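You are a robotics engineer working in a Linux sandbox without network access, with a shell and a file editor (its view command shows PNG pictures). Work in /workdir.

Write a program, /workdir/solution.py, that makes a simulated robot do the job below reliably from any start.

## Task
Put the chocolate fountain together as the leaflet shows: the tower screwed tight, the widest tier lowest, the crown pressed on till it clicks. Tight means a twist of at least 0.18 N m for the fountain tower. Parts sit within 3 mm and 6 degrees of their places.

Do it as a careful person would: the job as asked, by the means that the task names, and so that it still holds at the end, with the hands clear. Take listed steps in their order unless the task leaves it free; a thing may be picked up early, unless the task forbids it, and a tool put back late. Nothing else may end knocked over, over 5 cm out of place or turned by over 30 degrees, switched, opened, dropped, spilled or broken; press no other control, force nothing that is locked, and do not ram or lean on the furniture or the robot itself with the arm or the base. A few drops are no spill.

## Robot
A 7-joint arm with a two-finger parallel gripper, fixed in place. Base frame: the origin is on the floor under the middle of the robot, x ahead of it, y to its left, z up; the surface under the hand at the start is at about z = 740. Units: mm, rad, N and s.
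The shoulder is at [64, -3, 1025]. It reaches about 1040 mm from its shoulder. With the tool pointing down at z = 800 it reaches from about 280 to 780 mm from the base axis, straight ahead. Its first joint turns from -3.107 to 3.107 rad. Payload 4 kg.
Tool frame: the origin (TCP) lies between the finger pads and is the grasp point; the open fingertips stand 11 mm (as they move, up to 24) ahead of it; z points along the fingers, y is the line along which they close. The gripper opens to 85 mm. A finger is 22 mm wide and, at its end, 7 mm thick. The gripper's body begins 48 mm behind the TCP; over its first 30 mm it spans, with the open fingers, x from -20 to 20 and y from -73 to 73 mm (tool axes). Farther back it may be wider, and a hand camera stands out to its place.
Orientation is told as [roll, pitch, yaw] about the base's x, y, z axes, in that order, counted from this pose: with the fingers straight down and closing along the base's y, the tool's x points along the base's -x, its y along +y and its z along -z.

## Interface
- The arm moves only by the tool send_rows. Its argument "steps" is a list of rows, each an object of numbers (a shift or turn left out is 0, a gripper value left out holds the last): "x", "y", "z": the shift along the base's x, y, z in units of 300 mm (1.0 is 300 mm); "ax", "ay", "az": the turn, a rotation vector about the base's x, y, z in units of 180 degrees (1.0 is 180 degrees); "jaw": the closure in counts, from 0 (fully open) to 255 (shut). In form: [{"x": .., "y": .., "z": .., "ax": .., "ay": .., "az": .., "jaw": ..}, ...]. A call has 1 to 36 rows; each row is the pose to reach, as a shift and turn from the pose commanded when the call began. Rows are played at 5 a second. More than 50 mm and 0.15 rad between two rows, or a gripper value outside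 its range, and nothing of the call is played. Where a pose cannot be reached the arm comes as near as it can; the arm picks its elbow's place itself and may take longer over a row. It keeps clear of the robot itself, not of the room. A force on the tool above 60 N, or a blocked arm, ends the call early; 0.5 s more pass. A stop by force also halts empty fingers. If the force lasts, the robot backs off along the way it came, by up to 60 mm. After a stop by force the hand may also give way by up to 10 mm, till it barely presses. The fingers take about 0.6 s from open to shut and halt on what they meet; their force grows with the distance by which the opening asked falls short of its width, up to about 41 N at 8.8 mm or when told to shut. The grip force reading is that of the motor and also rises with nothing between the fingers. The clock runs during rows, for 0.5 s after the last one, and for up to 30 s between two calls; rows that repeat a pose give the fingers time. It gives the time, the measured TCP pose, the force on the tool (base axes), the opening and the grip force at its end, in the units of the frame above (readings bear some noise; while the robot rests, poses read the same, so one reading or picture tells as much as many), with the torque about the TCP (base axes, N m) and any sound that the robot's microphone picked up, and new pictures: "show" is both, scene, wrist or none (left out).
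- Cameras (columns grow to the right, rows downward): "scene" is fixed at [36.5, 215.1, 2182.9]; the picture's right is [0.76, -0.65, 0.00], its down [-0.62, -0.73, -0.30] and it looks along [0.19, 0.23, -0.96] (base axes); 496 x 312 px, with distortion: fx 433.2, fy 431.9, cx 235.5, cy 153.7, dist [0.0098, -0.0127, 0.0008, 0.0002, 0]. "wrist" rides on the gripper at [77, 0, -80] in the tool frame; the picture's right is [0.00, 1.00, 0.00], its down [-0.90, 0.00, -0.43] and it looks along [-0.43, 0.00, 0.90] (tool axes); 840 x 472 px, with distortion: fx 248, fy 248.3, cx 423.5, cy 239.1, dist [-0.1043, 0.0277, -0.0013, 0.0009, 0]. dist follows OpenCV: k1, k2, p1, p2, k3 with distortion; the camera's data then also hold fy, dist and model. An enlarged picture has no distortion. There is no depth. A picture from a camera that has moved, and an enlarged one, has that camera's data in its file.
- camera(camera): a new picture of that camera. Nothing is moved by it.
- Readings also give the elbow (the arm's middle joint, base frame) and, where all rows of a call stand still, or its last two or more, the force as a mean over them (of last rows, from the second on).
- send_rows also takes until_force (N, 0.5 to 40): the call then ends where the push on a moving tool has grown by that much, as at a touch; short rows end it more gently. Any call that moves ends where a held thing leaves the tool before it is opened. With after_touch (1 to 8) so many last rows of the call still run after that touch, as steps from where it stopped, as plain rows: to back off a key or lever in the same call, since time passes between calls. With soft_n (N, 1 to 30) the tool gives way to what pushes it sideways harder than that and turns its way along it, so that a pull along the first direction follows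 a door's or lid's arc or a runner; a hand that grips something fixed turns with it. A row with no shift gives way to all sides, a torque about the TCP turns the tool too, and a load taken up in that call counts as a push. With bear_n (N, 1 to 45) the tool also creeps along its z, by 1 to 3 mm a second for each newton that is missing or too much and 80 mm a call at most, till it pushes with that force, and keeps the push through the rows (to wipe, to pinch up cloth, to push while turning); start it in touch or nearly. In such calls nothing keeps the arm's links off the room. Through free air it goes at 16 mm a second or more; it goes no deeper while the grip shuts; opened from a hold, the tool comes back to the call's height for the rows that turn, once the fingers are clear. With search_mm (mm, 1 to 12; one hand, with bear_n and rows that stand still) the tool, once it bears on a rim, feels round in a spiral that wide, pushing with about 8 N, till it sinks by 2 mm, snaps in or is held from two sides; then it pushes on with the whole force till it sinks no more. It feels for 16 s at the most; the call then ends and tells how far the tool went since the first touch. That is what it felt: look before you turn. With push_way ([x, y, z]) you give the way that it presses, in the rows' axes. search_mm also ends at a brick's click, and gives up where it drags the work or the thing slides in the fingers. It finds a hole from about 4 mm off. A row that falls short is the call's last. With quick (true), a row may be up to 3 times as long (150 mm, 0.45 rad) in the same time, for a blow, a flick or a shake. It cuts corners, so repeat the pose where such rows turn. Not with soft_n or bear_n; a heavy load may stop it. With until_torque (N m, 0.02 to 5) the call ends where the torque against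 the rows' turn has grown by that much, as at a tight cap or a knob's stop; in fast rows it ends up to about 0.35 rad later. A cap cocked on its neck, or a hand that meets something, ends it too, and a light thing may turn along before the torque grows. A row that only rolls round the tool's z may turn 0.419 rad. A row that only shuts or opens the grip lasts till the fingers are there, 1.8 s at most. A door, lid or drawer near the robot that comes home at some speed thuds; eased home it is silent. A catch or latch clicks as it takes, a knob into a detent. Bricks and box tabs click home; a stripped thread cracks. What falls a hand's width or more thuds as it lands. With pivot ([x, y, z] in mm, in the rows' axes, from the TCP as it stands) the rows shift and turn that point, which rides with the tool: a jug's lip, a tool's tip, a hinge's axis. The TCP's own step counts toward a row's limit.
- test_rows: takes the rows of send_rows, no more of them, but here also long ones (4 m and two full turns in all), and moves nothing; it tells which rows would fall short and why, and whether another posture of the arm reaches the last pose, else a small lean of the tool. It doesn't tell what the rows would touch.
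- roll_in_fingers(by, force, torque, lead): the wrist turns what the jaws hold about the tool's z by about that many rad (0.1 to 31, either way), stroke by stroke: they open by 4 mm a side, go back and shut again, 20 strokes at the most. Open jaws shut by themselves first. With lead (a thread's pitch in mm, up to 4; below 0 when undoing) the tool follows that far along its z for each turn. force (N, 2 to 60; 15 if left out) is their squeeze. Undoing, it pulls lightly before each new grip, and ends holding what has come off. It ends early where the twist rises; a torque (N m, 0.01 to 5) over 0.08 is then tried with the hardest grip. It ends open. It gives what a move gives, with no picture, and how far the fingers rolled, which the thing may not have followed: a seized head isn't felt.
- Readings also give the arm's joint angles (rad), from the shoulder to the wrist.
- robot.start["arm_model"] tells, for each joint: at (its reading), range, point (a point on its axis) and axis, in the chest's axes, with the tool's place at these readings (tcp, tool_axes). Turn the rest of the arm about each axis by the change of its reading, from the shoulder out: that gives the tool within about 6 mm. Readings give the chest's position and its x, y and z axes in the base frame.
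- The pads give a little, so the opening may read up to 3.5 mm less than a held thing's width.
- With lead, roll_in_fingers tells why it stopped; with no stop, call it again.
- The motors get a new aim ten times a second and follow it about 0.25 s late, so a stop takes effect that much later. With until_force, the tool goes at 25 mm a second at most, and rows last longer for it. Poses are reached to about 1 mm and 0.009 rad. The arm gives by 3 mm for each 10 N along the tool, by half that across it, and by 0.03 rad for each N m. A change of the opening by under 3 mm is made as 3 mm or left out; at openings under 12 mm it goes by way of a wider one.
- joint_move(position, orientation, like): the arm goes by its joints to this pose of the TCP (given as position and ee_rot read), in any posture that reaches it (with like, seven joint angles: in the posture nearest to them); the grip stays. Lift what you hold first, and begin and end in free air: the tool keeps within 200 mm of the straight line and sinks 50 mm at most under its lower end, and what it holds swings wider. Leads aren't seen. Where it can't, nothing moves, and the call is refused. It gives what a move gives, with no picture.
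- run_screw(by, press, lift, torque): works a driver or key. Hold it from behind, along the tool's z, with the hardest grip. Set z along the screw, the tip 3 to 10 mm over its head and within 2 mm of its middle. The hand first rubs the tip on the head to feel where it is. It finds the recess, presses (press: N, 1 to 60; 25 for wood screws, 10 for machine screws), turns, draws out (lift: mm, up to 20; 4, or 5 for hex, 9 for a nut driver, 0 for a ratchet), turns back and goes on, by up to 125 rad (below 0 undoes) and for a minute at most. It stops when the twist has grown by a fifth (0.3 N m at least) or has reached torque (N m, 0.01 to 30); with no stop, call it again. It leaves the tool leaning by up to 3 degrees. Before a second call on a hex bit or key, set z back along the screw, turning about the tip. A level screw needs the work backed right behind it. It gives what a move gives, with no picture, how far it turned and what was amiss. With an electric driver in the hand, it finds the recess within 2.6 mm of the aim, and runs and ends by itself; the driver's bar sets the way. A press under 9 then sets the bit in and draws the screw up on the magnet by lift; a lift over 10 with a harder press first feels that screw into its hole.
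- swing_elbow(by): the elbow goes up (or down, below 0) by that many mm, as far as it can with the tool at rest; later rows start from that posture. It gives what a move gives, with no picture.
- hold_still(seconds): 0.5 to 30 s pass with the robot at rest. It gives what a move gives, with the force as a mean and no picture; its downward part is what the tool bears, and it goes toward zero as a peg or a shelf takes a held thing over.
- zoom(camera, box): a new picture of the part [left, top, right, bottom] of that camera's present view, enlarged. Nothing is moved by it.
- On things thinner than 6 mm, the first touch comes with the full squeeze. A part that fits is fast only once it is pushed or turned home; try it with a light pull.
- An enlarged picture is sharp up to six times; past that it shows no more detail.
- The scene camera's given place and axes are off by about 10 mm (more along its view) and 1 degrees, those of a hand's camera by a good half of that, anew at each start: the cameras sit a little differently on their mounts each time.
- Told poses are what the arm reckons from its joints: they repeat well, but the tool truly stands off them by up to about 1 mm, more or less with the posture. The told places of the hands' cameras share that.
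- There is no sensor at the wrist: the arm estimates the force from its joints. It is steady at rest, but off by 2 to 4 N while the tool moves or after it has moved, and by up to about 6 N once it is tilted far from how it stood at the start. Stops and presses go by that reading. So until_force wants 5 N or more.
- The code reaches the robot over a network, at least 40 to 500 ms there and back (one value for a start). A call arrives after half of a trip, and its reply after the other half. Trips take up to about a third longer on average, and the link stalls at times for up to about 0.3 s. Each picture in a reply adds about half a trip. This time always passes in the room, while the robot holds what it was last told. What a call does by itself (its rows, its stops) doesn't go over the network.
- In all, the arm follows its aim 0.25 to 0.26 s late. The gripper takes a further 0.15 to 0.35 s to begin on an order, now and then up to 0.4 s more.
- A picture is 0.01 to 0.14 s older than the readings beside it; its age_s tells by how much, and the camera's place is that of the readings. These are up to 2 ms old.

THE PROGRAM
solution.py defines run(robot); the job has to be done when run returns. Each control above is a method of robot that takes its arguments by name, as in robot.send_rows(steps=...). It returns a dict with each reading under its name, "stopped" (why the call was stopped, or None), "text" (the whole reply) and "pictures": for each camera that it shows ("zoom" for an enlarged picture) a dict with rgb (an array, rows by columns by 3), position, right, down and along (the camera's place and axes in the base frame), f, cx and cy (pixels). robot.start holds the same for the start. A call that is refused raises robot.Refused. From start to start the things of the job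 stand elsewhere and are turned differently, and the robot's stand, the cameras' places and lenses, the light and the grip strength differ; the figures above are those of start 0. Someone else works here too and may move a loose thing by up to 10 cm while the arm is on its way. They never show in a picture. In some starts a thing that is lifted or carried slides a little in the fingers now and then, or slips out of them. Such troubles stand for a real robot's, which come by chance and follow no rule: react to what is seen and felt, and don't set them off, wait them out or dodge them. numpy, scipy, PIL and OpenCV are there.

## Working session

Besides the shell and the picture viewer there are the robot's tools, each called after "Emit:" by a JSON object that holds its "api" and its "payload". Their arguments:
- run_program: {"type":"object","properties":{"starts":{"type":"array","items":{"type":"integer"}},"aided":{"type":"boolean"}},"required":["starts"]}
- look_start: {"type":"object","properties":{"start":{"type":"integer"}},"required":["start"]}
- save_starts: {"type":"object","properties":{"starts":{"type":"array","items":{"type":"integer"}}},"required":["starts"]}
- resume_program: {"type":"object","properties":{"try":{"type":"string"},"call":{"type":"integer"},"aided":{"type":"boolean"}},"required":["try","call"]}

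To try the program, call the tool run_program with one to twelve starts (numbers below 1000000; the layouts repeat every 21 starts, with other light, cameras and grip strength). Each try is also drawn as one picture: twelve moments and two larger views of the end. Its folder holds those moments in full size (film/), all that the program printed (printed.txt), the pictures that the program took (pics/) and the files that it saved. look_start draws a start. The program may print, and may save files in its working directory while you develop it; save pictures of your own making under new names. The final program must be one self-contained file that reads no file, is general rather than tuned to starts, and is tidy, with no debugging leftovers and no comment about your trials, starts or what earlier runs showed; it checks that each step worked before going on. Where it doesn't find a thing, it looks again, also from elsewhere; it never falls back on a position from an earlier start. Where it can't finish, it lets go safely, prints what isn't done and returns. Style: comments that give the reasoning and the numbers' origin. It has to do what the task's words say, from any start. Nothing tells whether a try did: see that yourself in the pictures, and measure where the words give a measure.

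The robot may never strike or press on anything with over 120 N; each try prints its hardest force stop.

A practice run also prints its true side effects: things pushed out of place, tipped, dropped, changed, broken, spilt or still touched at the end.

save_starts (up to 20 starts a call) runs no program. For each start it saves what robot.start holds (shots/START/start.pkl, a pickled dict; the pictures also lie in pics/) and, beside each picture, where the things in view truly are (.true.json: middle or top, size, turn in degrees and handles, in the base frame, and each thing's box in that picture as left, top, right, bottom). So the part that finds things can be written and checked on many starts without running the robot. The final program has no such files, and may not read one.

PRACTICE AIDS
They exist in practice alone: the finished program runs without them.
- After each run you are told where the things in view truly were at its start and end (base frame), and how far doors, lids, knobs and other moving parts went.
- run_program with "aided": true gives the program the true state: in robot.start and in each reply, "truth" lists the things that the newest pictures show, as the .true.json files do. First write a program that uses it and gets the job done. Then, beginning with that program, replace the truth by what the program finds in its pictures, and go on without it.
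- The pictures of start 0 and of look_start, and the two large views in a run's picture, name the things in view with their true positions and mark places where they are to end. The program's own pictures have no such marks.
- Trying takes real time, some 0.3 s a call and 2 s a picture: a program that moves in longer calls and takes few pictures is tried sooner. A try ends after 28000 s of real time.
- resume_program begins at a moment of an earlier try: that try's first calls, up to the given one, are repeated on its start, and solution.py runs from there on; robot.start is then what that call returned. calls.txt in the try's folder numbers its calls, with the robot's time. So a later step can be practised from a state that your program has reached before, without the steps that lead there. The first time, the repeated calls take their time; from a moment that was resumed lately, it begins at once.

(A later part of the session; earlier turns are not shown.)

Emit:
{"api": "run_program", "payload": {"starts": [1,2,3,4,5,6,7,8,9,10], "aided": true}}

```text
start 1: the program ran to its end; ended at 906 s after 402 calls; force stops 0; side effects: none; picture: runs/025_start1/film.png
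truly, at the start (base frame, mm): fountain motor middle [220.0, 472.0, 806.0], turned 143.0 degrees; fountain bowl middle [125.0, 779.0, 773.0], turned -45.0 degrees; sealing ring middle [273.0, 708.0, 763.0], turned -45.0 degrees; spiral auger middle [530.0, 441.0, 853.0], turned -45.0 degrees; widest tier middle [94.0, 587.0, 770.0], turned -45.0 degrees; spacer sleeve middle [370.0, 505.0, 763.0], turned 128.0 degrees; wide tier middle [338.0, 267.0, 769.0], turned -56.0 degrees; spacer sleeve middle [569.0, 230.0, 758.0], turned -20.0 degrees; narrow tier middle [-51.0, 684.0, 768.0], turned -133.0 degrees; spacer sleeve middle [591.0, 423.0, 763.0], turned 151.0 degrees; narrowest tier middle [463.0, 204.0, 767.0], turned 152.0 degrees; fountain tower middle [454.0, 448.0, 772.0], turned -63.0 degrees; fountain crown middle [680.0, 359.0, 762.0], turned 37.0 degrees
truly, at the end (base frame, mm): fountain motor middle [220.0, 472.0, 806.0], turned 143.0 degrees; fountain bowl middle [220.0, 472.0, 858.0], turned -1.0 degrees; sealing ring middle [221.0, 472.0, 844.0], turned -94.0 degrees; spiral auger middle [530.0, 441.0, 853.0], turned -45.0 degrees; widest tier middle [94.0, 587.0, 770.0], turned -45.0 degrees; spacer sleeve middle [368.0, 504.0, 763.0], turned 129.0 degrees; wide tier middle [338.0, 267.0, 769.0], turned -56.0 degrees; spacer sleeve middle [569.0, 230.0, 758.0], turned -20.0 degrees; narrow tier middle [-51.0, 684.0, 768.0], turned -133.0 degrees; spacer sleeve middle [591.0, 423.0, 763.0], turned 151.0 degrees; narrowest tier middle [463.0, 204.0, 767.0], turned 152.0 degrees; fountain tower middle [348.0, 631.0, 848.0], turned -161.0 degrees; fountain crown middle [680.0, 359.0, 762.0], turned 37.0 degrees; fountain board middle [283.0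, 527.0, 766.0], turned -45.0 degrees
.02 0.14 2.07]
  found crown foot [673.9 358.6 748.2] tilt 25.9 az -8 0.68
  found widest tier foot [ 94.2 585.9 752.4] tilt 0.1 az -129 0.71
  found wide tier foot [337.4 266.3 753.3] tilt 0.4 az -44 0.81
  found narrow tier foot [-50.9 682.3 751.7] tilt 1.0 az 112 0.68
  found narrowest tier foot [461.1 204.2 753.1] tilt 1.7 az -77 0.61
  found auger foot [529.2 440.2 752.3] tilt 0.0 az -16 0.82
  found spacer sleeve foot [590.9 422.7 751.9] tilt 1.4 az -176 0.65
  found spacer sleeve foot [367.1 503.1 752.2] tilt 1.1 az -65 0.64
  found spacer sleeve foot [566.2 232.2 747.1] tilt 23.2 az -48 0.57
    [dbg 053 survey]
stack 0.53 0.67 [ 0.01 -0.07  1.85]
  found crown foot [673.7 358.6 748.6] tilt 26.1 az -8 0.67
  found widest tier foot [ 94.  586.  752.2] tilt 0.5 az -78 0.69
  found wide tier foot [337.5 266.4 753.3] tilt 0.4 az -42 0.82
  found narrow tier foot [-51.1 682.6 751.5] tilt 0.3 az 95 0.65
  found narrowest tier foot [461.3 204.4 753. ] tilt 1.9 az -75 0.64
  found auger foot [529.4 440.3 751.9] tilt 0.0 az 27 0.82
  found spacer sleeve foot [590.7 422.6 752.5] tilt 1.3 az -178 0.65
  found spacer sleeve foot [367.  503.2 752.3] tilt 1.2 az -45 0.63
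  found spacer sleeve foot [565.1 232.3 747.9] tilt 24.8 az -44 0.6
    [dbg 054 survey]
== checkpoint 399 tower t=874 real 954
Setback: the tower is not to be seen.
  TRUTH fountain motor [220.0, 472.0, 806.0] [752.0, 860.0] tilt 0 yaw 143.0
  TRUTH fountain bowl [220.0, 472.0, 858.0] [837.0, 879.0] tilt 0 yaw -1.0
  TRUTH sealing ring [221.0, 472.0, 844.0] [841.0, 847.0] tilt 0 yaw -94.0
  TRUTH spiral auger [530.0, 441.0, 853.0] [752.0, 954.0] tilt 0 yaw -45.0
  TRUTH widest tier [94.0, 587.0, 770.0] [752.0, 788.0] tilt 0 yaw -45.0
  TRUTH spacer sleeve [368.0, 504.0, 763.0] [752.0, 774.0] tilt 0 yaw 129.0
  TRUTH wide tier [338.0, 267.0, 769.0] [752.0, 786.0] tilt 0 yaw -56.0
  TRUTH spacer sleeve [569.0, 230.0, 758.0] [737.0, 779.0] tilt 23 yaw -20.0
  TRUTH narrow tier [-51.0, 684.0, 768.0] [752.0, 784.0] tilt 0 yaw -133.0
  TRUTH spacer sleeve [591.0, 423.0, 763.0] [752.0, 774.0] tilt 0 yaw 151.0
  TRUTH narrowest tier [463.0, 204.0, 767.0] [752.0, 782.0] tilt 0 yaw 152.0
  TRUTH fountain tower [348.0, 631.0, 848.0] [752.0, 945.0] tilt 180 yaw -161.0
  TRUTH fountain crown [680.0, 359.0, 762.0] [732.0, 792.0] tilt 25 yaw 37.0
== checkpoint 402 end t=906 real 961
Not done: tower, auger, widest tier, spacer sleeve, wide tier, spacer sleeve, narrow tier, spacer sleeve, narrowest tier, crown

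start 2: the program ran to its end; ended at 1932 s after 734 calls; force stops 0; side effects: none; picture: runs/025_start2/film.png
truly, at the start (base frame, mm): fountain motor middle [291.0, 476.0, 806.0], turned -131.0 degrees; fountain bowl middle [164.0, 754.0, 773.0], turned -45.0 degrees; sealing ring middle [313.0, 683.0, 763.0], turned -45.0 degrees; spiral auger middle [570.0, 418.0, 853.0], turned -45.0 degrees; widest tier middle [134.0, 562.0, 770.0], turned -45.0 degrees; spacer sleeve middle [462.0, 144.0, 763.0], turned -138.0 degrees; wide tier middle [582.0, 224.0, 769.0], turned 59.0 degrees; spacer sleeve middle [688.0, 396.0, 758.0], turned -171.0 degrees; narrow tier middle [-51.0, 679.0, 766.0], turned -40.0 degrees; spacer sleeve middle [440.0, 540.0, 763.0], turned -79.0 degrees; narrowest tier middle [708.0, 293.0, 763.0], turned 53.0 degrees; fountain tower middle [360.0, 587.0, 772.0], turned -176.0 degrees; fountain crown middle [413.0, 277.0, 766.0], turned -179.0 degrees
truly, at the end (base frame, mm): fountain motor middle [291.0, 478.0, 806.0], turned -133.0 degrees; fountain bowl middle [291.0, 477.0, 858.0], turned -24.0 degrees; sealing ring middle [291.0, 478.0, 844.0], turned -45.0 degrees; spiral auger middle [570.0, 418.0, 853.0], turned -45.0 degrees; widest tier middle [134.0, 562.0, 770.0], turned -45.0 degrees; spacer sleeve middle [462.0, 144.0, 763.0], turned -138.0 degrees; wide tier middle [582.0, 224.0, 769.0], turned 59.0 degrees; spacer sleeve middle [688.0, 396.0, 758.0], turned -171.0 degrees; narrow tier middle [-53.0, 678.0, 765.0], turned -39.0 degrees; spacer sleeve middle [441.0, 532.0, 763.0], turned -75.0 degrees; narrowest tier middle [708.0, 293.0, 762.0], turned 53.0 degrees; fountain tower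 middle [291.0, 478.0, 943.0], turned 144.0 degrees; fountain crown middle [413.0, 277.0, 766.0], turned -179.0 degrees
0.82
  found wide tier foot [579.9 225.1 752.5] tilt 0.6 az -103 0.76
  found narrow tier foot [-50.1 677.3 748.1] tilt 13.0 az 166 0.82
  found spacer sleeve foot [440.  531.9 752.1] tilt 2.1 az -132 0.7
  found spacer sleeve foot [683.8 393.2 748.1] tilt 23.8 az 45 0.67
  found spacer sleeve foot [460.5 144.9 752. ] tilt 1.3 az 95 0.62
    [dbg 085 survey]
stack 0.47 0.64 [-0.28 -0.22  1.09]
  found crown foot [411.7 278.2 752.8] tilt 0.3 az 176 0.79
  found widest tier foot [134.2 562.1 751.8] tilt 0.5 az -99 0.83
  found wide tier foot [579.8 225.3 752.6] tilt 0.7 az -94 0.77
  found narrow tier foot [-49.7 677.3 748.4] tilt 13.2 az 166 0.83
  found spacer sleeve foot [439.8 532.1 752.6] tilt 1.9 az -126 0.68
  found spacer sleeve foot [683.4 393.  748.5] tilt 24.1 az 45 0.66
  found spacer sleeve foot [460.4 145.1 752.1] tilt 1.4 az 74 0.63
    [dbg 086 survey]
== checkpoint 719 auger t=1884 real 1709
grip auger True 9.74 tilt 60.0 [-174.09    0.    113.59] open 23
  seen auger foot [283.8 476.5 845.1] tilt 1.5 az -98 moved [-3.3  -0.81 -0.18] 0.67 0.52
    [dbg 087 take]
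  seen auger foot [282.7 480.5 846.2] tilt 3.7 az -76 moved [0.85 0.3  0.95] 0.64 0.53
    [dbg 088 take]
  gap 3.6 38.8 [-8.8, 2.3, 12.0]
Setback: the auger is not in the fingers.
  TRUTH fountain motor [291.0, 477.0, 807.0] [752.0, 862.0] tilt 1 yaw -133.0
  TRUTH fountain bowl [292.0, 476.0, 859.0] [836.0, 881.0] tilt 1 yaw -24.0
  TRUTH sealing ring [292.0, 477.0, 845.0] [841.0, 848.0] tilt 1 yaw -45.0
  TRUTH spiral auger [570.0, 418.0, 853.0] [752.0, 954.0] tilt 0 yaw -45.0
  TRUTH widest tier [134.0, 562.0, 770.0] [752.0, 788.0] tilt 0 yaw -45.0
  TRUTH spacer sleeve [462.0, 144.0, 763.0] [752.0, 774.0] tilt 0 yaw -138.0
  TRUTH wide tier [582.0, 224.0, 769.0] [752.0, 786.0] tilt 0 yaw 59.0
  TRUTH spacer sleeve [688.0, 396.0, 758.0] [737.0, 780.0] tilt 23 yaw -171.0
  TRUTH narrow tier [-53.0, 678.0, 765.0] [737.0, 794.0] tilt 12 yaw -39.0
  TRUTH spacer sleeve [440.0, 532.0, 763.0] [752.0, 774.0] tilt 0 yaw -75.0
  TRUTH narrowest tier [708.0, 293.0, 762.0] [739.0, 786.0] tilt 13 yaw 53.0
  TRUTH fountain tower [293.0, 476.0, 944.0] [847.0, 1041.0] tilt 1 yaw 144.0
  TRUTH fountain crown [413.0, 277.0, 766.0] [752.0, 780.0] tilt 0 yaw -179.0
  TRUTH fountain board [323.0, 503.0, 766.0] [740.0, 792.0] tilt 0 yaw -45.0
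== checkpoint 734 end t=1932 real 1729
Not done: auger, widest tier, spacer sleeve, wide tier, spacer sleeve, narrow tier, spacer sleeve, narrowest tier, crown

start 3: the program ran to its end; ended at 1375 s after 731 calls; force stops 0; side effects: none; picture: runs/025_start3/film.png
truly, at the start (base frame, mm): fountain motor middle [283.0, 304.0, 806.0], turned 136.0 degrees; fountain bowl middle [199.0, 646.0, 773.0], turned -45.0 degrees; sealing ring middle [347.0, 575.0, 763.0], turned -45.0 degrees; spiral auger middle [605.0, 310.0, 853.0], turned -45.0 degrees; widest tier middle [169.0, 453.0, 770.0], turned -45.0 degrees; spacer sleeve middle [698.0, 150.0, 758.0], turned 98.0 degrees; wide tier middle [460.0, 250.0, 769.0], turned -126.0 degrees; spacer sleeve middle [405.0, 407.0, 763.0], turned 2.0 degrees; narrow tier middle [50.0, 547.0, 768.0], turned -45.0 degrees; spacer sleeve middle [758.0, 241.0, 758.0], turned 34.0 degrees; narrowest tier middle [535.0, 120.0, 767.0], turned 141.0 degrees; fountain tower middle [332.0, 442.0, 772.0], turned -157.0 degrees; fountain crown middle [629.0, 192.0, 766.0], turned 129.0 degrees; fountain board middle [358.0, 395.0, 766.0], turned -45.0 degrees
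truly, at the end (base frame, mm): fountain motor middle [282.0, 304.0, 806.0], turned 135.0 degrees; fountain bowl middle [282.0, 304.0, 858.0], turned -17.0 degrees; spiral auger middle [281.0, 303.0, 961.0], turned -34.0 degrees; widest tier middle [282.0, 304.0, 887.0], turned 44.0 degrees; wide tier middle [282.0, 304.0, 928.0], turned -93.0 degrees; narrow tier middle [282.0, 304.0, 969.0], turned -75.0 degrees; spacer sleeve middle [590.0, 385.0, 763.0], turned 93.0 degrees; narrowest tier middle [534.0, 120.0, 767.0], turned 141.0 degrees; fountain tower middle [282.0, 304.0, 943.0], turned -107.0 degrees; fountain crown middle [629.0, 192.0, 766.0], turned 129.0 degrees; fountain board middle [358.0, 395.0, 766.0], turned -45.0 degrees
ve [590.0, 385.0, 763.0] [752.0, 774.0] tilt 180 yaw 93.0
  TRUTH narrowest tier [534.0, 120.0, 767.0] [752.0, 782.0] tilt 0 yaw 141.0
  TRUTH fountain tower [282.0, 304.0, 943.0] [847.0, 1040.0] tilt 0 yaw -107.0
  TRUTH fountain crown [629.0, 192.0, 766.0] [752.0, 780.0] tilt 0 yaw 129.0
  TRUTH fountain board [358.0, 395.0, 766.0] [740.0, 792.0] tilt 0 yaw -45.0
== checkpoint 694 spacer sleeve t=1314 real 1079
stack 0.35 0.47 [0.35 0.18 0.02]
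  vantage 20.14 0.46 0.0 95
  vantage -20.58 0.18 0.0 95
  on stack [ 2.1   1.04 61.69] 5.18 0.63 0.63
    [dbg 111 check]
  TRUTH fountain motor [282.0, 304.0, 806.0] [752.0, 860.0] tilt 0 yaw 135.0
  TRUTH spacer sleeve [283.0, 304.0, 956.0] [945.0, 967.0] tilt 0 yaw -90.0
  TRUTH spacer sleeve [282.0, 303.0, 916.0] [905.0, 927.0] tilt 0 yaw -4.0
  TRUTH spacer sleeve [590.0, 385.0, 763.0] [752.0, 774.0] tilt 180 yaw 93.0
stack 0.37 0.55 [-0.16 -0.75  0.07]
  found crown foot [629.1 193.  751.3] tilt 0.8 az -15 0.8
  found narrowest tier foot [532.8 122.3 752.4] tilt 3.5 az -56 0.49
    [dbg 112 survey]
== checkpoint 720 spacer sleeve t=1354 real 1098
grip spacer sleeve False 25.77 tilt 0.0 [ 0.    0.   24.46] open 60
  seen spacer sleeve foot [ 294.   306.9 1044.2] tilt 9.1 az 171 moved [ 8.84  0.84 -2.05] 0.4 0.33
    [dbg 113 take]
Setback: the spacer sleeve is no longer where it was.
  TRUTH fountain motor [282.0, 304.0, 806.0] [752.0, 860.0] tilt 0 yaw 135.0
  TRUTH fountain bowl [282.0, 304.0, 858.0] [837.0, 879.0] tilt 0 yaw -17.0
  TRUTH sealing ring [283.0, 304.0, 844.0] [841.0, 847.0] tilt 0 yaw -56.0
  TRUTH spiral auger [281.0, 303.0, 961.0] [860.0, 1062.0] tilt 0 yaw -34.0
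  TRUTH widest tier [282.0, 304.0, 887.0] [869.0, 905.0] tilt 0 yaw 44.0
  TRUTH spacer sleeve [283.0, 304.0, 956.0] [945.0, 967.0] tilt 0 yaw -90.0
  TRUTH wide tier [282.0, 304.0, 928.0] [911.0, 945.0] tilt 0 yaw -93.0
  TRUTH spacer sleeve [282.0, 303.0, 916.0] [905.0, 927.0] tilt 0 yaw -4.0
  TRUTH narrow tier [282.0, 304.0, 969.0] [953.0, 985.0] tilt 0 yaw -75.0
  TRUTH spacer sleeve [590.0, 385.0, 763.0] [752.0, 774.0] tilt 180 yaw 93.0
  TRUTH narrowest tier [534.0, 120.0, 767.0] [752.0, 782.0] tilt 0 yaw 141.0
  TRUTH fountain tower [282.0, 304.0, 943.0] [847.0, 1040.0] tilt 0 yaw -107.0
  TRUTH fountain crown [629.0, 192.0, 766.0] [752.0, 780.0] tilt 0 yaw 129.0
  TRUTH fountain board [358.0, 395.0, 766.0] [740.0, 792.0] tilt 0 yaw -45.0
== checkpoint 731 end t=1375 real 1106
Not done: spacer sleeve, narrowest tier, crown

start 4: the program ran to its end; ended at 416 s after 198 calls; force stops 0; side effects: choc seal is still touched; picture: runs/025_start4/film.png
truly, at the start (base frame, mm): fountain motor middle [420.0, 306.0, 806.0], turned -44.0 degrees; fountain bowl middle [270.0, 568.0, 773.0], turned -44.0 degrees; sealing ring middle [420.0, 500.0, 763.0], turned -44.0 degrees; spiral auger middle [683.0, 240.0, 853.0], turned -44.0 degrees; widest tier middle [189.0, 391.0, 770.0], turned -129.0 degrees; spacer sleeve middle [772.0, 222.0, 763.0], turned 86.0 degrees; wide tier middle [468.0, 102.0, 769.0], turned 31.0 degrees; spacer sleeve middle [346.0, 199.0, 763.0], turned 62.0 degrees; narrow tier middle [53.0, 474.0, 765.0], turned 41.0 degrees; spacer sleeve middle [678.0, 10.0, 763.0], turned 150.0 degrees; narrowest tier middle [574.0, 26.0, 767.0], turned -44.0 degrees; fountain tower middle [575.0, 214.0, 772.0], turned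 82.0 degrees; fountain crown middle [735.0, 101.0, 766.0], turned -178.0 degrees; fountain board middle [434.0, 320.0, 766.0], turned -44.0 degrees
truly, at the end (base frame, mm): fountain motor middle [420.0, 306.0, 806.0], turned -44.0 degrees; fountain bowl middle [420.0, 307.0, 858.0], turned -75.0 degrees; sealing ring middle [198.0, 442.0, 1115.0], turned -113.0 degrees; spiral auger middle [683.0, 240.0, 853.0], turned -44.0 degrees; widest tier middle [189.0, 391.0, 770.0], turned -129.0 degrees; spacer sleeve middle [772.0, 222.0, 763.0], turned 86.0 degrees; wide tier middle [468.0, 102.0, 769.0], turned 31.0 degrees; spacer sleeve middle [346.0, 199.0, 763.0], turned 62.0 degrees; narrow tier middle [53.0, 474.0, 765.0], turned 41.0 degrees; spacer sleeve middle [678.0, 10.0, 763.0], turned 150.0 degrees; narrowest tier middle [574.0, 26.0, 767.0], turned -44.0 degrees; fountain tower middle [565.0, 216.0, 772.0], turned 168.0 degrees; fountain crown middle [735.0, 101.0, 766.0], turned -178.0 degrees
ntain bowl [420.0, 307.0, 858.0] [837.0, 879.0] tilt 0 yaw -75.0
  TRUTH sealing ring [199.0, 442.0, 1115.0] [1104.0, 1126.0] tilt 14 yaw -113.0
  TRUTH spiral auger [683.0, 240.0, 853.0] [752.0, 954.0] tilt 0 yaw -44.0
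  TRUTH widest tier [189.0, 391.0, 770.0] [752.0, 788.0] tilt 0 yaw -129.0
  TRUTH spacer sleeve [772.0, 222.0, 763.0] [752.0, 774.0] tilt 0 yaw 86.0
  TRUTH wide tier [468.0, 102.0, 769.0] [752.0, 786.0] tilt 0 yaw 31.0
  TRUTH spacer sleeve [346.0, 199.0, 763.0] [752.0, 774.0] tilt 0 yaw 62.0
  TRUTH narrow tier [53.0, 474.0, 765.0] [736.0, 794.0] tilt 12 yaw 41.0
  TRUTH spacer sleeve [678.0, 10.0, 763.0] [752.0, 774.0] tilt 0 yaw 150.0
  TRUTH narrowest tier [574.0, 26.0, 767.0] [752.0, 782.0] tilt 0 yaw -44.0
  TRUTH fountain tower [565.0, 216.0, 772.0] [738.0, 807.0] tilt 92 yaw 168.0
  TRUTH fountain crown [735.0, 101.0, 766.0] [752.0, 780.0] tilt 0 yaw -178.0
== checkpoint 184 sealing ring t=393 real 479
  SWING [ 1.14  0.01  0.    1.91  0.21  0.49 -0.29] [ 0.78  0.03 -0.36  1.89  0.22  0.49 -0.3 ] None
stack 0.54 0.68 [-0.17  0.11  1.04]
  held [-0.06 -0.    0.03] [ 0.02 -0.03  0.  ] y 0.8 -0.07 0.91 1.0
    [dbg 023 held]
Setback: the place is out of reach.
  TRUTH fountain motor [420.0, 306.0, 806.0] [752.0, 860.0] tilt 0 yaw -44.0
  TRUTH fountain bowl [420.0, 307.0, 858.0] [837.0, 879.0] tilt 0 yaw -75.0
  TRUTH sealing ring [198.0, 442.0, 1115.0] [1104.0, 1126.0] tilt 14 yaw -113.0
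  TRUTH spiral auger [683.0, 240.0, 853.0] [752.0, 954.0] tilt 0 yaw -44.0
  TRUTH widest tier [189.0, 391.0, 770.0] [752.0, 788.0] tilt 0 yaw -129.0
  TRUTH spacer sleeve [772.0, 222.0, 763.0] [752.0, 774.0] tilt 0 yaw 86.0
  TRUTH wide tier [468.0, 102.0, 769.0] [752.0, 786.0] tilt 0 yaw 31.0
  TRUTH spacer sleeve [346.0, 199.0, 763.0] [752.0, 774.0] tilt 0 yaw 62.0
  TRUTH narrow tier [53.0, 474.0, 765.0] [736.0, 794.0] tilt 12 yaw 41.0
  TRUTH spacer sleeve [678.0, 10.0, 763.0] [752.0, 774.0] tilt 0 yaw 150.0
  TRUTH narrowest tier [574.0, 26.0, 767.0] [752.0, 782.0] tilt 0 yaw -44.0
  TRUTH fountain tower [565.0, 216.0, 772.0] [738.0, 807.0] tilt 92 yaw 168.0
  TRUTH fountain crown [735.0, 101.0, 766.0] [752.0, 780.0] tilt 0 yaw -178.0
  held [-0.01 -0.    0.02] [-0.   -0.02  0.  ] y 0.8 -0.07 0.92 1.0
    [dbg 024 held]
Could not draw back: the place is out of reach.
== checkpoint 198 end t=414 real 499
Not done: sealing ring, tower, auger, widest tier, spacer sleeve, wide tier, spacer sleeve, narrow tier, spacer sleeve, narrowest tier, crown

start 5: the program ran to its end; ended at 1176 s after 590 calls; force stops 0; side effects: none; picture: runs/025_start5/film.png
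truly, at the start (base frame, mm): fountain motor middle [241.0, 421.0, 806.0], turned -45.0 degrees; fountain bowl middle [96.0, 686.0, 773.0], turned -45.0 degrees; sealing ring middle [244.0, 615.0, 763.0], turned -45.0 degrees; spiral auger middle [502.0, 350.0, 853.0], turned -45.0 degrees; widest tier middle [66.0, 494.0, 770.0], turned -45.0 degrees; spacer sleeve middle [396.0, 529.0, 763.0], turned -146.0 degrees; wide tier middle [332.0, 210.0, 769.0], turned -73.0 degrees; spacer sleeve middle [169.0, 321.0, 763.0], turned -152.0 degrees; narrow tier middle [-96.0, 627.0, 768.0], turned -63.0 degrees; spacer sleeve middle [551.0, 191.0, 763.0], turned -51.0 degrees; narrowest tier middle [416.0, 96.0, 767.0], turned -112.0 degrees; fountain tower middle [189.0, 559.0, 772.0], turned -7.0 degrees; fountain crown middle [593.0, 326.0, 766.0], turned 31.0 degrees
truly, at the end (base frame, mm): fountain motor middle [240.0, 421.0, 806.0], turned -45.0 degrees; fountain bowl middle [240.0, 421.0, 858.0], turned -29.0 degrees; spiral auger middle [239.0, 421.0, 961.0], turned 5.0 degrees; widest tier middle [240.0, 422.0, 887.0], turned 95.0 degrees; wide tier middle [240.0, 422.0, 928.0], turned 72.0 degrees; narrow tier middle [241.0, 422.0, 969.0], turned -84.0 degrees; narrowest tier middle [241.0, 421.0, 1010.0], turned -19.0 degrees; fountain tower middle [240.0, 421.0, 943.0], turned -69.0 degrees; fountain crown middle [240.0, 421.0, 1042.0], turned 170.0 degrees; fountain board middle [255.0, 435.0, 766.0], turned -45.0 degrees

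  guide [-0.36 -0.44  1.1 ] 0.81 0.0
    [dbg 099 guide]
  route 1 [0.46 0.12 0.17 1.58 1.19 0.51 3.46]
  held [-0.03  0.01  0.  ] [-0.01 -0.   -0.01] y 0.63 -0.0 0.92 0.95
    [dbg 100 held]
  TRUTH fountain motor [240.0, 421.0, 806.0] [752.0, 860.0] tilt 0 yaw -45.0
  TRUTH narrowest tier [240.0, 421.0, 1090.0] [1074.0, 1105.0] tilt 0 yaw -19.0
  down stopped in row 13: the force o [ 0.24 -0.99  1.88] [0.4, -1.8, -1.7] [0.25, -0.25, 0.43]
  held [-0.21  0.    0.17] [-0.03 -0.22 -0.03] y 0.62 -0.0 0.82 0.72
    [dbg 101 held]
  part off [ 0.16 -0.72  0.84] tilt 0.16
  on stack [ 0.25 -0.42  0.97] 0.1 0.9 0.89
    [dbg 102 check]
  TRUTH fountain motor [240.0, 421.0, 806.0] [752.0, 860.0] tilt 0 yaw -45.0
  TRUTH narrowest tier [241.0, 421.0, 1010.0] [995.0, 1025.0] tilt 0 yaw -19.0
== checkpoint 548 crown t=1112 real 1040
grip crown True 0.54 tilt 45.0 [-19.8    0.    27.96] open 76
  seen crown foot [592.4 326.4 752. ] tilt 0.3 az -57 moved [-1.61 -0.32  1.03] 0.99 0.0
    [dbg 103 take]
  seen crown foot [592.3 326.2 752.1] tilt 0.3 az -68 moved [-0.11 -0.15  0.06] 0.99 0.0
    [dbg 104 take]
  gap 56.2 23.8 [0.2, -0.2, -4.0]
  held [ 0.93  1.12 -0.15] [-0.7  -0.04 -0.69] y 0.76 -0.01 0.97 0.0
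    [dbg 105 held]
REFUSED [ 0.87  0.67  0.02  1.49  1.35  0.43 -2.  ] [ 0.81  0.33  0.01  1.71  1.83 -0.24 -1.88]
  held [ 0.23  0.04 -0.01] [0.04 0.54 0.03] y 0.81 -0.01 0.95 0.0
    [dbg 106 held]
  route 1 [0.23 0.15 0.02 0.19 0.12 0.27 0.23]
  vantage 19.6 -69.58 0.0 46
  vantage -20.13 -69.71 0.0 46
  guide [0.69 0.08 1.29] 0.65 0.0
    [dbg 107 guide]
  route 1 [0.18 0.13 0.04 0.26 0.11 0.3  0.18]
  held [-0.1   0.   -0.11] [-0.03 -0.51 -0.02] y 0.8 -0.01 0.94 0.0
    [dbg 108 held]
  TRUTH fountain motor [240.0, 421.0, 806.0] [752.0, 860.0] tilt 0 yaw -45.0
  TRUTH fountain crown [240.0, 421.0, 1090.0] [1075.0, 1104.0] tilt 0 yaw 170.0
  down stopped in row 13: the force o [0.36 0.06 2.36] [0.9, 0.1, 2.9] [-0.19, 0.16, 0.4]
  held [-0.04  0.06 -0.04] [-0.15 -0.24 -0.15] y 0.81 -0.02 0.96 0.0
    [dbg 109 held]
  part off [0.11 0.64 1.85] tilt 0.32
  press [0.8, 0.3, 4.3] 
  press [0.6, 0.1, 6.1] 
  NOTE 1163.4 snap None [ 241.4  415.5 1061.9] 56.2
  press [0.2, 0.2, 8.4] snap
  on stack [0.16 0.15 0.63] 0.41 0.94 0.0
    [dbg 110 check]
  TRUTH fountain motor [240.0, 421.0, 806.0] [752.0, 860.0] tilt 0 yaw -45.0
  TRUTH fountain crown [240.0, 421.0, 1042.0] [1028.0, 1056.0] tilt 0 yaw 170.0
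== checkpoint 590 end t=1176 real 1075
The fountain is together.

start 6: the program ran to its end; ended at 284 s after 173 calls; force stops 0; side effects: choc seal is still touched; picture: runs/025_start6/film.png
truly, at the start (base frame, mm): fountain motor middle [282.0, 509.0, 806.0], turned -46.0 degrees; fountain bowl middle [140.0, 776.0, 773.0], turned -46.0 degrees; sealing ring middle [288.0, 704.0, 763.0], turned -46.0 degrees; spiral auger middle [543.0, 435.0, 853.0], turned -46.0 degrees; widest tier middle [108.0, 584.0, 770.0], turned -46.0 degrees; spacer sleeve middle [591.0, 483.0, 758.0], turned -8.0 degrees; wide tier middle [347.0, 328.0, 769.0], turned -46.0 degrees; spacer sleeve middle [516.0, 164.0, 759.0], turned -62.0 degrees; narrow tier middle [-19.0, 720.0, 768.0], turned -133.0 degrees; spacer sleeve middle [611.0, 314.0, 763.0], turned -145.0 degrees; narrowest tier middle [401.0, 185.0, 767.0], turned -133.0 degrees; fountain tower middle [511.0, 540.0, 769.0], turned 20.0 degrees; fountain crown middle [636.0, 413.0, 766.0], turned -75.0 degrees
truly, at the end (base frame, mm): fountain motor middle [282.0, 509.0, 806.0], turned -46.0 degrees; fountain bowl middle [281.0, 509.0, 858.0], turned -25.0 degrees; sealing ring middle [66.0, 578.0, 1099.0], turned -13.0 degrees; spiral auger middle [543.0, 435.0, 853.0], turned -46.0 degrees; widest tier middle [108.0, 584.0, 770.0], turned -46.0 degrees; spacer sleeve middle [591.0, 483.0, 758.0], turned -7.0 degrees; wide tier middle [347.0, 328.0, 769.0], turned -46.0 degrees; spacer sleeve middle [516.0, 164.0, 759.0], turned -62.0 degrees; narrow tier middle [-19.0, 720.0, 768.0], turned -133.0 degrees; spacer sleeve middle [611.0, 314.0, 763.0], turned -145.0 degrees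; narrowest tier middle [401.0, 185.0, 767.0], turned -133.0 degrees; fountain tower middle [511.0, 540.0, 769.0], turned 15.0 degrees; fountain crown middle [636.0, 413.0, 766.0], turned -75.0 degrees; fountain board middle [296.0, 523.0, 766.0], turned -46.0 degrees
aw -25.0
  TRUTH sealing ring [66.0, 578.0, 1100.0] [1082.0, 1118.0] tilt 28 yaw -13.0
  TRUTH spiral auger [543.0, 435.0, 853.0] [752.0, 954.0] tilt 0 yaw -46.0
  TRUTH widest tier [108.0, 584.0, 770.0] [752.0, 788.0] tilt 0 yaw -46.0
  TRUTH spacer sleeve [591.0, 483.0, 758.0] [736.0, 780.0] tilt 24 yaw -7.0
  TRUTH wide tier [347.0, 328.0, 769.0] [752.0, 786.0] tilt 0 yaw -46.0
  TRUTH spacer sleeve [516.0, 164.0, 759.0] [738.0, 780.0] tilt 27 yaw -62.0
  TRUTH narrow tier [-19.0, 720.0, 768.0] [752.0, 784.0] tilt 0 yaw -133.0
  TRUTH spacer sleeve [611.0, 314.0, 763.0] [752.0, 774.0] tilt 0 yaw -145.0
  TRUTH narrowest tier [401.0, 185.0, 767.0] [752.0, 782.0] tilt 0 yaw -133.0
  TRUTH fountain tower [511.0, 540.0, 769.0] [740.0, 799.0] tilt 86 yaw 15.0
  TRUTH fountain crown [636.0, 413.0, 766.0] [752.0, 780.0] tilt 0 yaw -75.0
  TRUTH fountain board [296.0, 523.0, 766.0] [740.0, 792.0] tilt 0 yaw -46.0
== checkpoint 160 sealing ring t=267 real 310
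stack 0.59 0.76 [0.09 0.34 1.23]
  held [-0.05  0.01  0.01] [-0.09 -0.02 -0.1 ] y 1.63 -0.08 0.95 0.0
    [dbg 021 held]
Setback: the place is out of reach.
  TRUTH fountain motor [282.0, 509.0, 806.0] [752.0, 860.0] tilt 0 yaw -46.0
  TRUTH fountain bowl [281.0, 509.0, 858.0] [837.0, 879.0] tilt 0 yaw -25.0
  TRUTH sealing ring [66.0, 578.0, 1099.0] [1081.0, 1117.0] tilt 29 yaw -13.0
  TRUTH spiral auger [543.0, 435.0, 853.0] [752.0, 954.0] tilt 0 yaw -46.0
  TRUTH widest tier [108.0, 584.0, 770.0] [752.0, 788.0] tilt 0 yaw -46.0
  TRUTH spacer sleeve [591.0, 483.0, 758.0] [736.0, 780.0] tilt 24 yaw -7.0
  TRUTH wide tier [347.0, 328.0, 769.0] [752.0, 786.0] tilt 0 yaw -46.0
  TRUTH spacer sleeve [516.0, 164.0, 759.0] [738.0, 780.0] tilt 27 yaw -62.0
  TRUTH narrow tier [-19.0, 720.0, 768.0] [752.0, 784.0] tilt 0 yaw -133.0
  TRUTH spacer sleeve [611.0, 314.0, 763.0] [752.0, 774.0] tilt 0 yaw -145.0
  TRUTH narrowest tier [401.0, 185.0, 767.0] [752.0, 782.0] tilt 0 yaw -133.0
  TRUTH fountain tower [511.0, 540.0, 769.0] [740.0, 799.0] tilt 86 yaw 15.0
  TRUTH fountain crown [636.0, 413.0, 766.0] [752.0, 780.0] tilt 0 yaw -75.0
  TRUTH fountain board [296.0, 523.0, 766.0] [740.0, 792.0] tilt 0 yaw -46.0
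  held [ 0.  0. -0.] [-0.05 -0.   -0.05] y 1.62 -0.08 0.95 0.0
    [dbg 022 held]
Could not draw back: the place is out of reach.
== checkpoint 173 end t=283 real 328
Not done: sealing ring, tower, auger, widest tier, spacer sleeve, wide tier, spacer sleeve, narrow tier, spacer sleeve, narrowest tier, crown

start 7: the program ran to its end; ended at 1804 s after 785 calls; force stops 0; side effects: none; picture: runs/025_start7/film.png
truly, at the start (base frame, mm): fountain motor middle [221.0, 425.0, 806.0], turned -45.0 degrees; fountain bowl middle [77.0, 691.0, 773.0], turned -45.0 degrees; sealing ring middle [226.0, 619.0, 763.0], turned -45.0 degrees; spiral auger middle [483.0, 353.0, 853.0], turned -45.0 degrees; widest tier middle [47.0, 498.0, 770.0], turned -45.0 degrees; spacer sleeve middle [391.0, 318.0, 763.0], turned -75.0 degrees; wide tier middle [292.0, 228.0, 769.0], turned 145.0 degrees; spacer sleeve middle [375.0, 458.0, 763.0], turned 71.0 degrees; narrow tier middle [-122.0, 647.0, 768.0], turned -135.0 degrees; spacer sleeve middle [578.0, 194.0, 758.0], turned 177.0 degrees; narrowest tier middle [411.0, 139.0, 767.0], turned 103.0 degrees; fountain tower middle [542.0, 377.0, 768.0], turned 155.0 degrees; fountain crown middle [630.0, 271.0, 762.0], turned 69.0 degrees; fountain board middle [236.0, 439.0, 766.0], turned -45.0 degrees
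truly, at the end (base frame, mm): fountain motor middle [221.0, 425.0, 806.0], turned -45.0 degrees; fountain bowl middle [221.0, 425.0, 858.0], turned -15.0 degrees; spiral auger middle [221.0, 427.0, 961.0], turned 110.0 degrees; widest tier middle [221.0, 426.0, 887.0], turned 97.0 degrees; spacer sleeve middle [391.0, 319.0, 763.0], turned -75.0 degrees; wide tier middle [221.0, 426.0, 928.0], turned 116.0 degrees; narrow tier middle [-122.0, 647.0, 768.0], turned -135.0 degrees; spacer sleeve middle [578.0, 194.0, 758.0], turned 177.0 degrees; narrowest tier middle [411.0, 140.0, 767.0], turned 103.0 degrees; fountain tower middle [221.0, 425.0, 943.0], turned -70.0 degrees; fountain crown middle [630.0, 271.0, 762.0], turned 69.0 degrees
 [578.0, 194.0, 758.0] [737.0, 779.0] tilt 21 yaw 177.0
  SWING [ 1.29 -0.02  0.    1.94  0.16  0.48 -0.22] [ 0.7  -0.   -0.58  1.92  0.14  0.48 -0.19] None
stack 0.42 0.61 [-0.12 -0.96  1.05]
  found narrow tier foot [-120.2  647.   750.4] tilt 0.7 az 168 0.77
  found narrowest tier foot [410.3 140.4 754.1] tilt 2.7 az -77 0.53
  found spacer sleeve foot [393.9 317.  751.2] tilt 2.7 az -166 0.45
    [dbg 104 survey]
stack 0.41 0.63 [-0.12  0.17  0.8 ]
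  found narrow tier foot [-120.3  647.2  749.8] tilt 0.7 az -176 0.78
  found spacer sleeve foot [411.5 136.3 752.5] tilt 4.6 az -14 0.5
    [dbg 105 survey]
stack 0.42 0.64 [-0.11  0.11  1.08]
  found narrow tier foot [-119.8  647.   750.3] tilt 0.6 az -175 0.79
  found spacer sleeve foot [391.2 318.1 753.1] tilt 0.9 az -25 0.53
    [dbg 106 survey]
== checkpoint 763 spacer sleeve t=1746 real 1412
grip spacer sleeve True 2.99 tilt 76.0 [-19.25   0.    15.76] open 60
  seen spacer sleeve foot [215.2 435.4 936.5] tilt 5.4 az 111 moved [-5.23  9.   -0.17] 0.93 0.0
    [dbg 107 take]
  seen spacer sleeve foot [214.8 435.9 936.6] tilt 5.4 az 104 moved [-0.28  0.58  0.08] 0.98 0.0
    [dbg 108 take]
  gap 33.1 36.5 [0.1, -0.3, 0.5]
Setback: the spacer sleeve is not in the fingers.
  TRUTH fountain motor [221.0, 425.0, 806.0] [752.0, 860.0] tilt 0 yaw -45.0
  TRUTH fountain bowl [221.0, 425.0, 858.0] [837.0, 879.0] tilt 0 yaw -15.0
  TRUTH sealing ring [221.0, 426.0, 844.0] [841.0, 847.0] tilt 0 yaw -47.0
  TRUTH spiral auger [221.0, 427.0, 961.0] [860.0, 1062.0] tilt 0 yaw 110.0
  TRUTH widest tier [221.0, 426.0, 887.0] [869.0, 905.0] tilt 0 yaw 97.0
  TRUTH spacer sleeve [391.0, 319.0, 763.0] [752.0, 774.0] tilt 0 yaw -75.0
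  TRUTH wide tier [221.0, 426.0, 928.0] [911.0, 945.0] tilt 0 yaw 116.0
  TRUTH spacer sleeve [221.0, 426.0, 916.0] [905.0, 927.0] tilt 0 yaw 65.0
  TRUTH narrow tier [-122.0, 647.0, 768.0] [752.0, 784.0] tilt 0 yaw -135.0
  TRUTH spacer sleeve [578.0, 194.0, 758.0] [737.0, 779.0] tilt 21 yaw 177.0
  TRUTH narrowest tier [411.0, 140.0, 767.0] [752.0, 782.0] tilt 0 yaw 103.0
  TRUTH fountain tower [221.0, 425.0, 943.0] [847.0, 1040.0] tilt 0 yaw -70.0
  TRUTH fountain crown [630.0, 271.0, 762.0] [733.0, 791.0] tilt 28 yaw 69.0
  TRUTH fountain board [236.0, 439.0, 766.0] [740.0, 792.0] tilt 0 yaw -45.0
  TRUTH fountain leaflet [335.0, 799.0, 873.0] [740.0, 1005.0] tilt 0 yaw -34.0
== checkpoint 785 end t=1803 real 1431
Not done: spacer sleeve, narrow tier, spacer sleeve, narrowest tier, crown

start 8: the program ran to its end; ended at 542 s after 280 calls; force stops 0; side effects: choc tower is still touched; picture: runs/025_start8/film.png
truly, at the start (base frame, mm): fountain motor middle [308.0, 487.0, 806.0], turned -45.0 degrees; fountain bowl middle [163.0, 752.0, 773.0], turned -45.0 degrees; sealing ring middle [312.0, 681.0, 763.0], turned -45.0 degrees; spiral auger middle [570.0, 416.0, 853.0], turned -45.0 degrees; widest tier middle [134.0, 559.0, 770.0], turned -45.0 degrees; spacer sleeve middle [525.0, 442.0, 763.0], turned -138.0 degrees; wide tier middle [413.0, 242.0, 769.0], turned -23.0 degrees; spacer sleeve middle [612.0, 474.0, 758.0], turned 117.0 degrees; narrow tier middle [-51.0, 705.0, 766.0], turned -12.0 degrees; spacer sleeve middle [593.0, 233.0, 763.0], turned 42.0 degrees; narrowest tier middle [502.0, 113.0, 764.0], turned 54.0 degrees; fountain tower middle [734.0, 303.0, 760.0], turned -50.0 degrees; fountain crown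 middle [497.0, 527.0, 766.0], turned 178.0 degrees; fountain board middle [322.0, 501.0, 766.0], turned -45.0 degrees
truly, at the end (base frame, mm): fountain motor middle [308.0, 487.0, 806.0], turned -45.0 degrees; fountain bowl middle [308.0, 487.0, 858.0], turned -26.0 degrees; sealing ring middle [309.0, 486.0, 844.0], turned -80.0 degrees; spiral auger middle [570.0, 416.0, 853.0], turned -45.0 degrees; widest tier middle [134.0, 559.0, 770.0], turned -45.0 degrees; spacer sleeve middle [525.0, 442.0, 763.0], turned -138.0 degrees; wide tier middle [413.0, 242.0, 769.0], turned -23.0 degrees; spacer sleeve middle [612.0, 474.0, 758.0], turned 117.0 degrees; narrow tier middle [-51.0, 705.0, 766.0], turned -12.0 degrees; spacer sleeve middle [593.0, 233.0, 763.0], turned 42.0 degrees; narrowest tier middle [502.0, 113.0, 764.0], turned 54.0 degrees; fountain tower middle [107.0, 567.0, 1112.0], turned 102.0 degrees; fountain crown middle [497.0, 527.0, 766.0], turned 178.0 degrees; fountain board middle [322.0, 501.0, 766.0], turned -45.0 degrees
 ring [309.0, 486.0, 844.0] [841.0, 847.0] tilt 0 yaw -80.0
  TRUTH spiral auger [570.0, 416.0, 853.0] [752.0, 954.0] tilt 0 yaw -45.0
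  TRUTH widest tier [134.0, 559.0, 770.0] [752.0, 788.0] tilt 0 yaw -45.0
  TRUTH spacer sleeve [525.0, 442.0, 763.0] [752.0, 774.0] tilt 0 yaw -138.0
  TRUTH wide tier [413.0, 242.0, 769.0] [752.0, 786.0] tilt 0 yaw -23.0
  TRUTH spacer sleeve [612.0, 474.0, 758.0] [738.0, 778.0] tilt 21 yaw 117.0
  TRUTH narrow tier [-51.0, 705.0, 766.0] [736.0, 797.0] tilt 14 yaw -12.0
  TRUTH spacer sleeve [593.0, 233.0, 763.0] [752.0, 774.0] tilt 0 yaw 42.0
  TRUTH narrowest tier [502.0, 113.0, 764.0] [736.0, 792.0] tilt 16 yaw 54.0
  TRUTH fountain tower [107.0, 566.0, 1112.0] [1025.0, 1199.0] tilt 130 yaw 102.0
  TRUTH fountain crown [497.0, 527.0, 766.0] [752.0, 780.0] tilt 0 yaw 178.0
  TRUTH fountain board [322.0, 501.0, 766.0] [740.0, 792.0] tilt 0 yaw -45.0
== checkpoint 266 tower t=517 real 541
stack 0.53 0.71 [-0.79  0.35  2.23]
  wider 0.41 0.41
  held [ 1.05  0.35 -0.11] [ 0.05 -0.26 -0.05] y -1.17 0.15 0.41 0.0
    [dbg 039 held]
Setback: the place is out of reach.
  TRUTH fountain motor [308.0, 487.0, 806.0] [752.0, 860.0] tilt 0 yaw -45.0
  TRUTH fountain bowl [308.0, 487.0, 858.0] [837.0, 879.0] tilt 0 yaw -26.0
  TRUTH sealing ring [309.0, 486.0, 844.0] [841.0, 847.0] tilt 0 yaw -80.0
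  TRUTH spiral auger [570.0, 416.0, 853.0] [752.0, 954.0] tilt 0 yaw -45.0
  TRUTH widest tier [134.0, 559.0, 770.0] [752.0, 788.0] tilt 0 yaw -45.0
  TRUTH spacer sleeve [525.0, 442.0, 763.0] [752.0, 774.0] tilt 0 yaw -138.0
  TRUTH wide tier [413.0, 242.0, 769.0] [752.0, 786.0] tilt 0 yaw -23.0
  TRUTH spacer sleeve [612.0, 474.0, 758.0] [738.0, 778.0] tilt 21 yaw 117.0
  TRUTH narrow tier [-51.0, 705.0, 766.0] [736.0, 797.0] tilt 14 yaw -12.0
  TRUTH spacer sleeve [593.0, 233.0, 763.0] [752.0, 774.0] tilt 0 yaw 42.0
  TRUTH narrowest tier [502.0, 113.0, 764.0] [736.0, 792.0] tilt 16 yaw 54.0
  TRUTH fountain tower [107.0, 567.0, 1112.0] [1025.0, 1199.0] tilt 130 yaw 102.0
  TRUTH fountain crown [497.0, 527.0, 766.0] [752.0, 780.0] tilt 0 yaw 178.0
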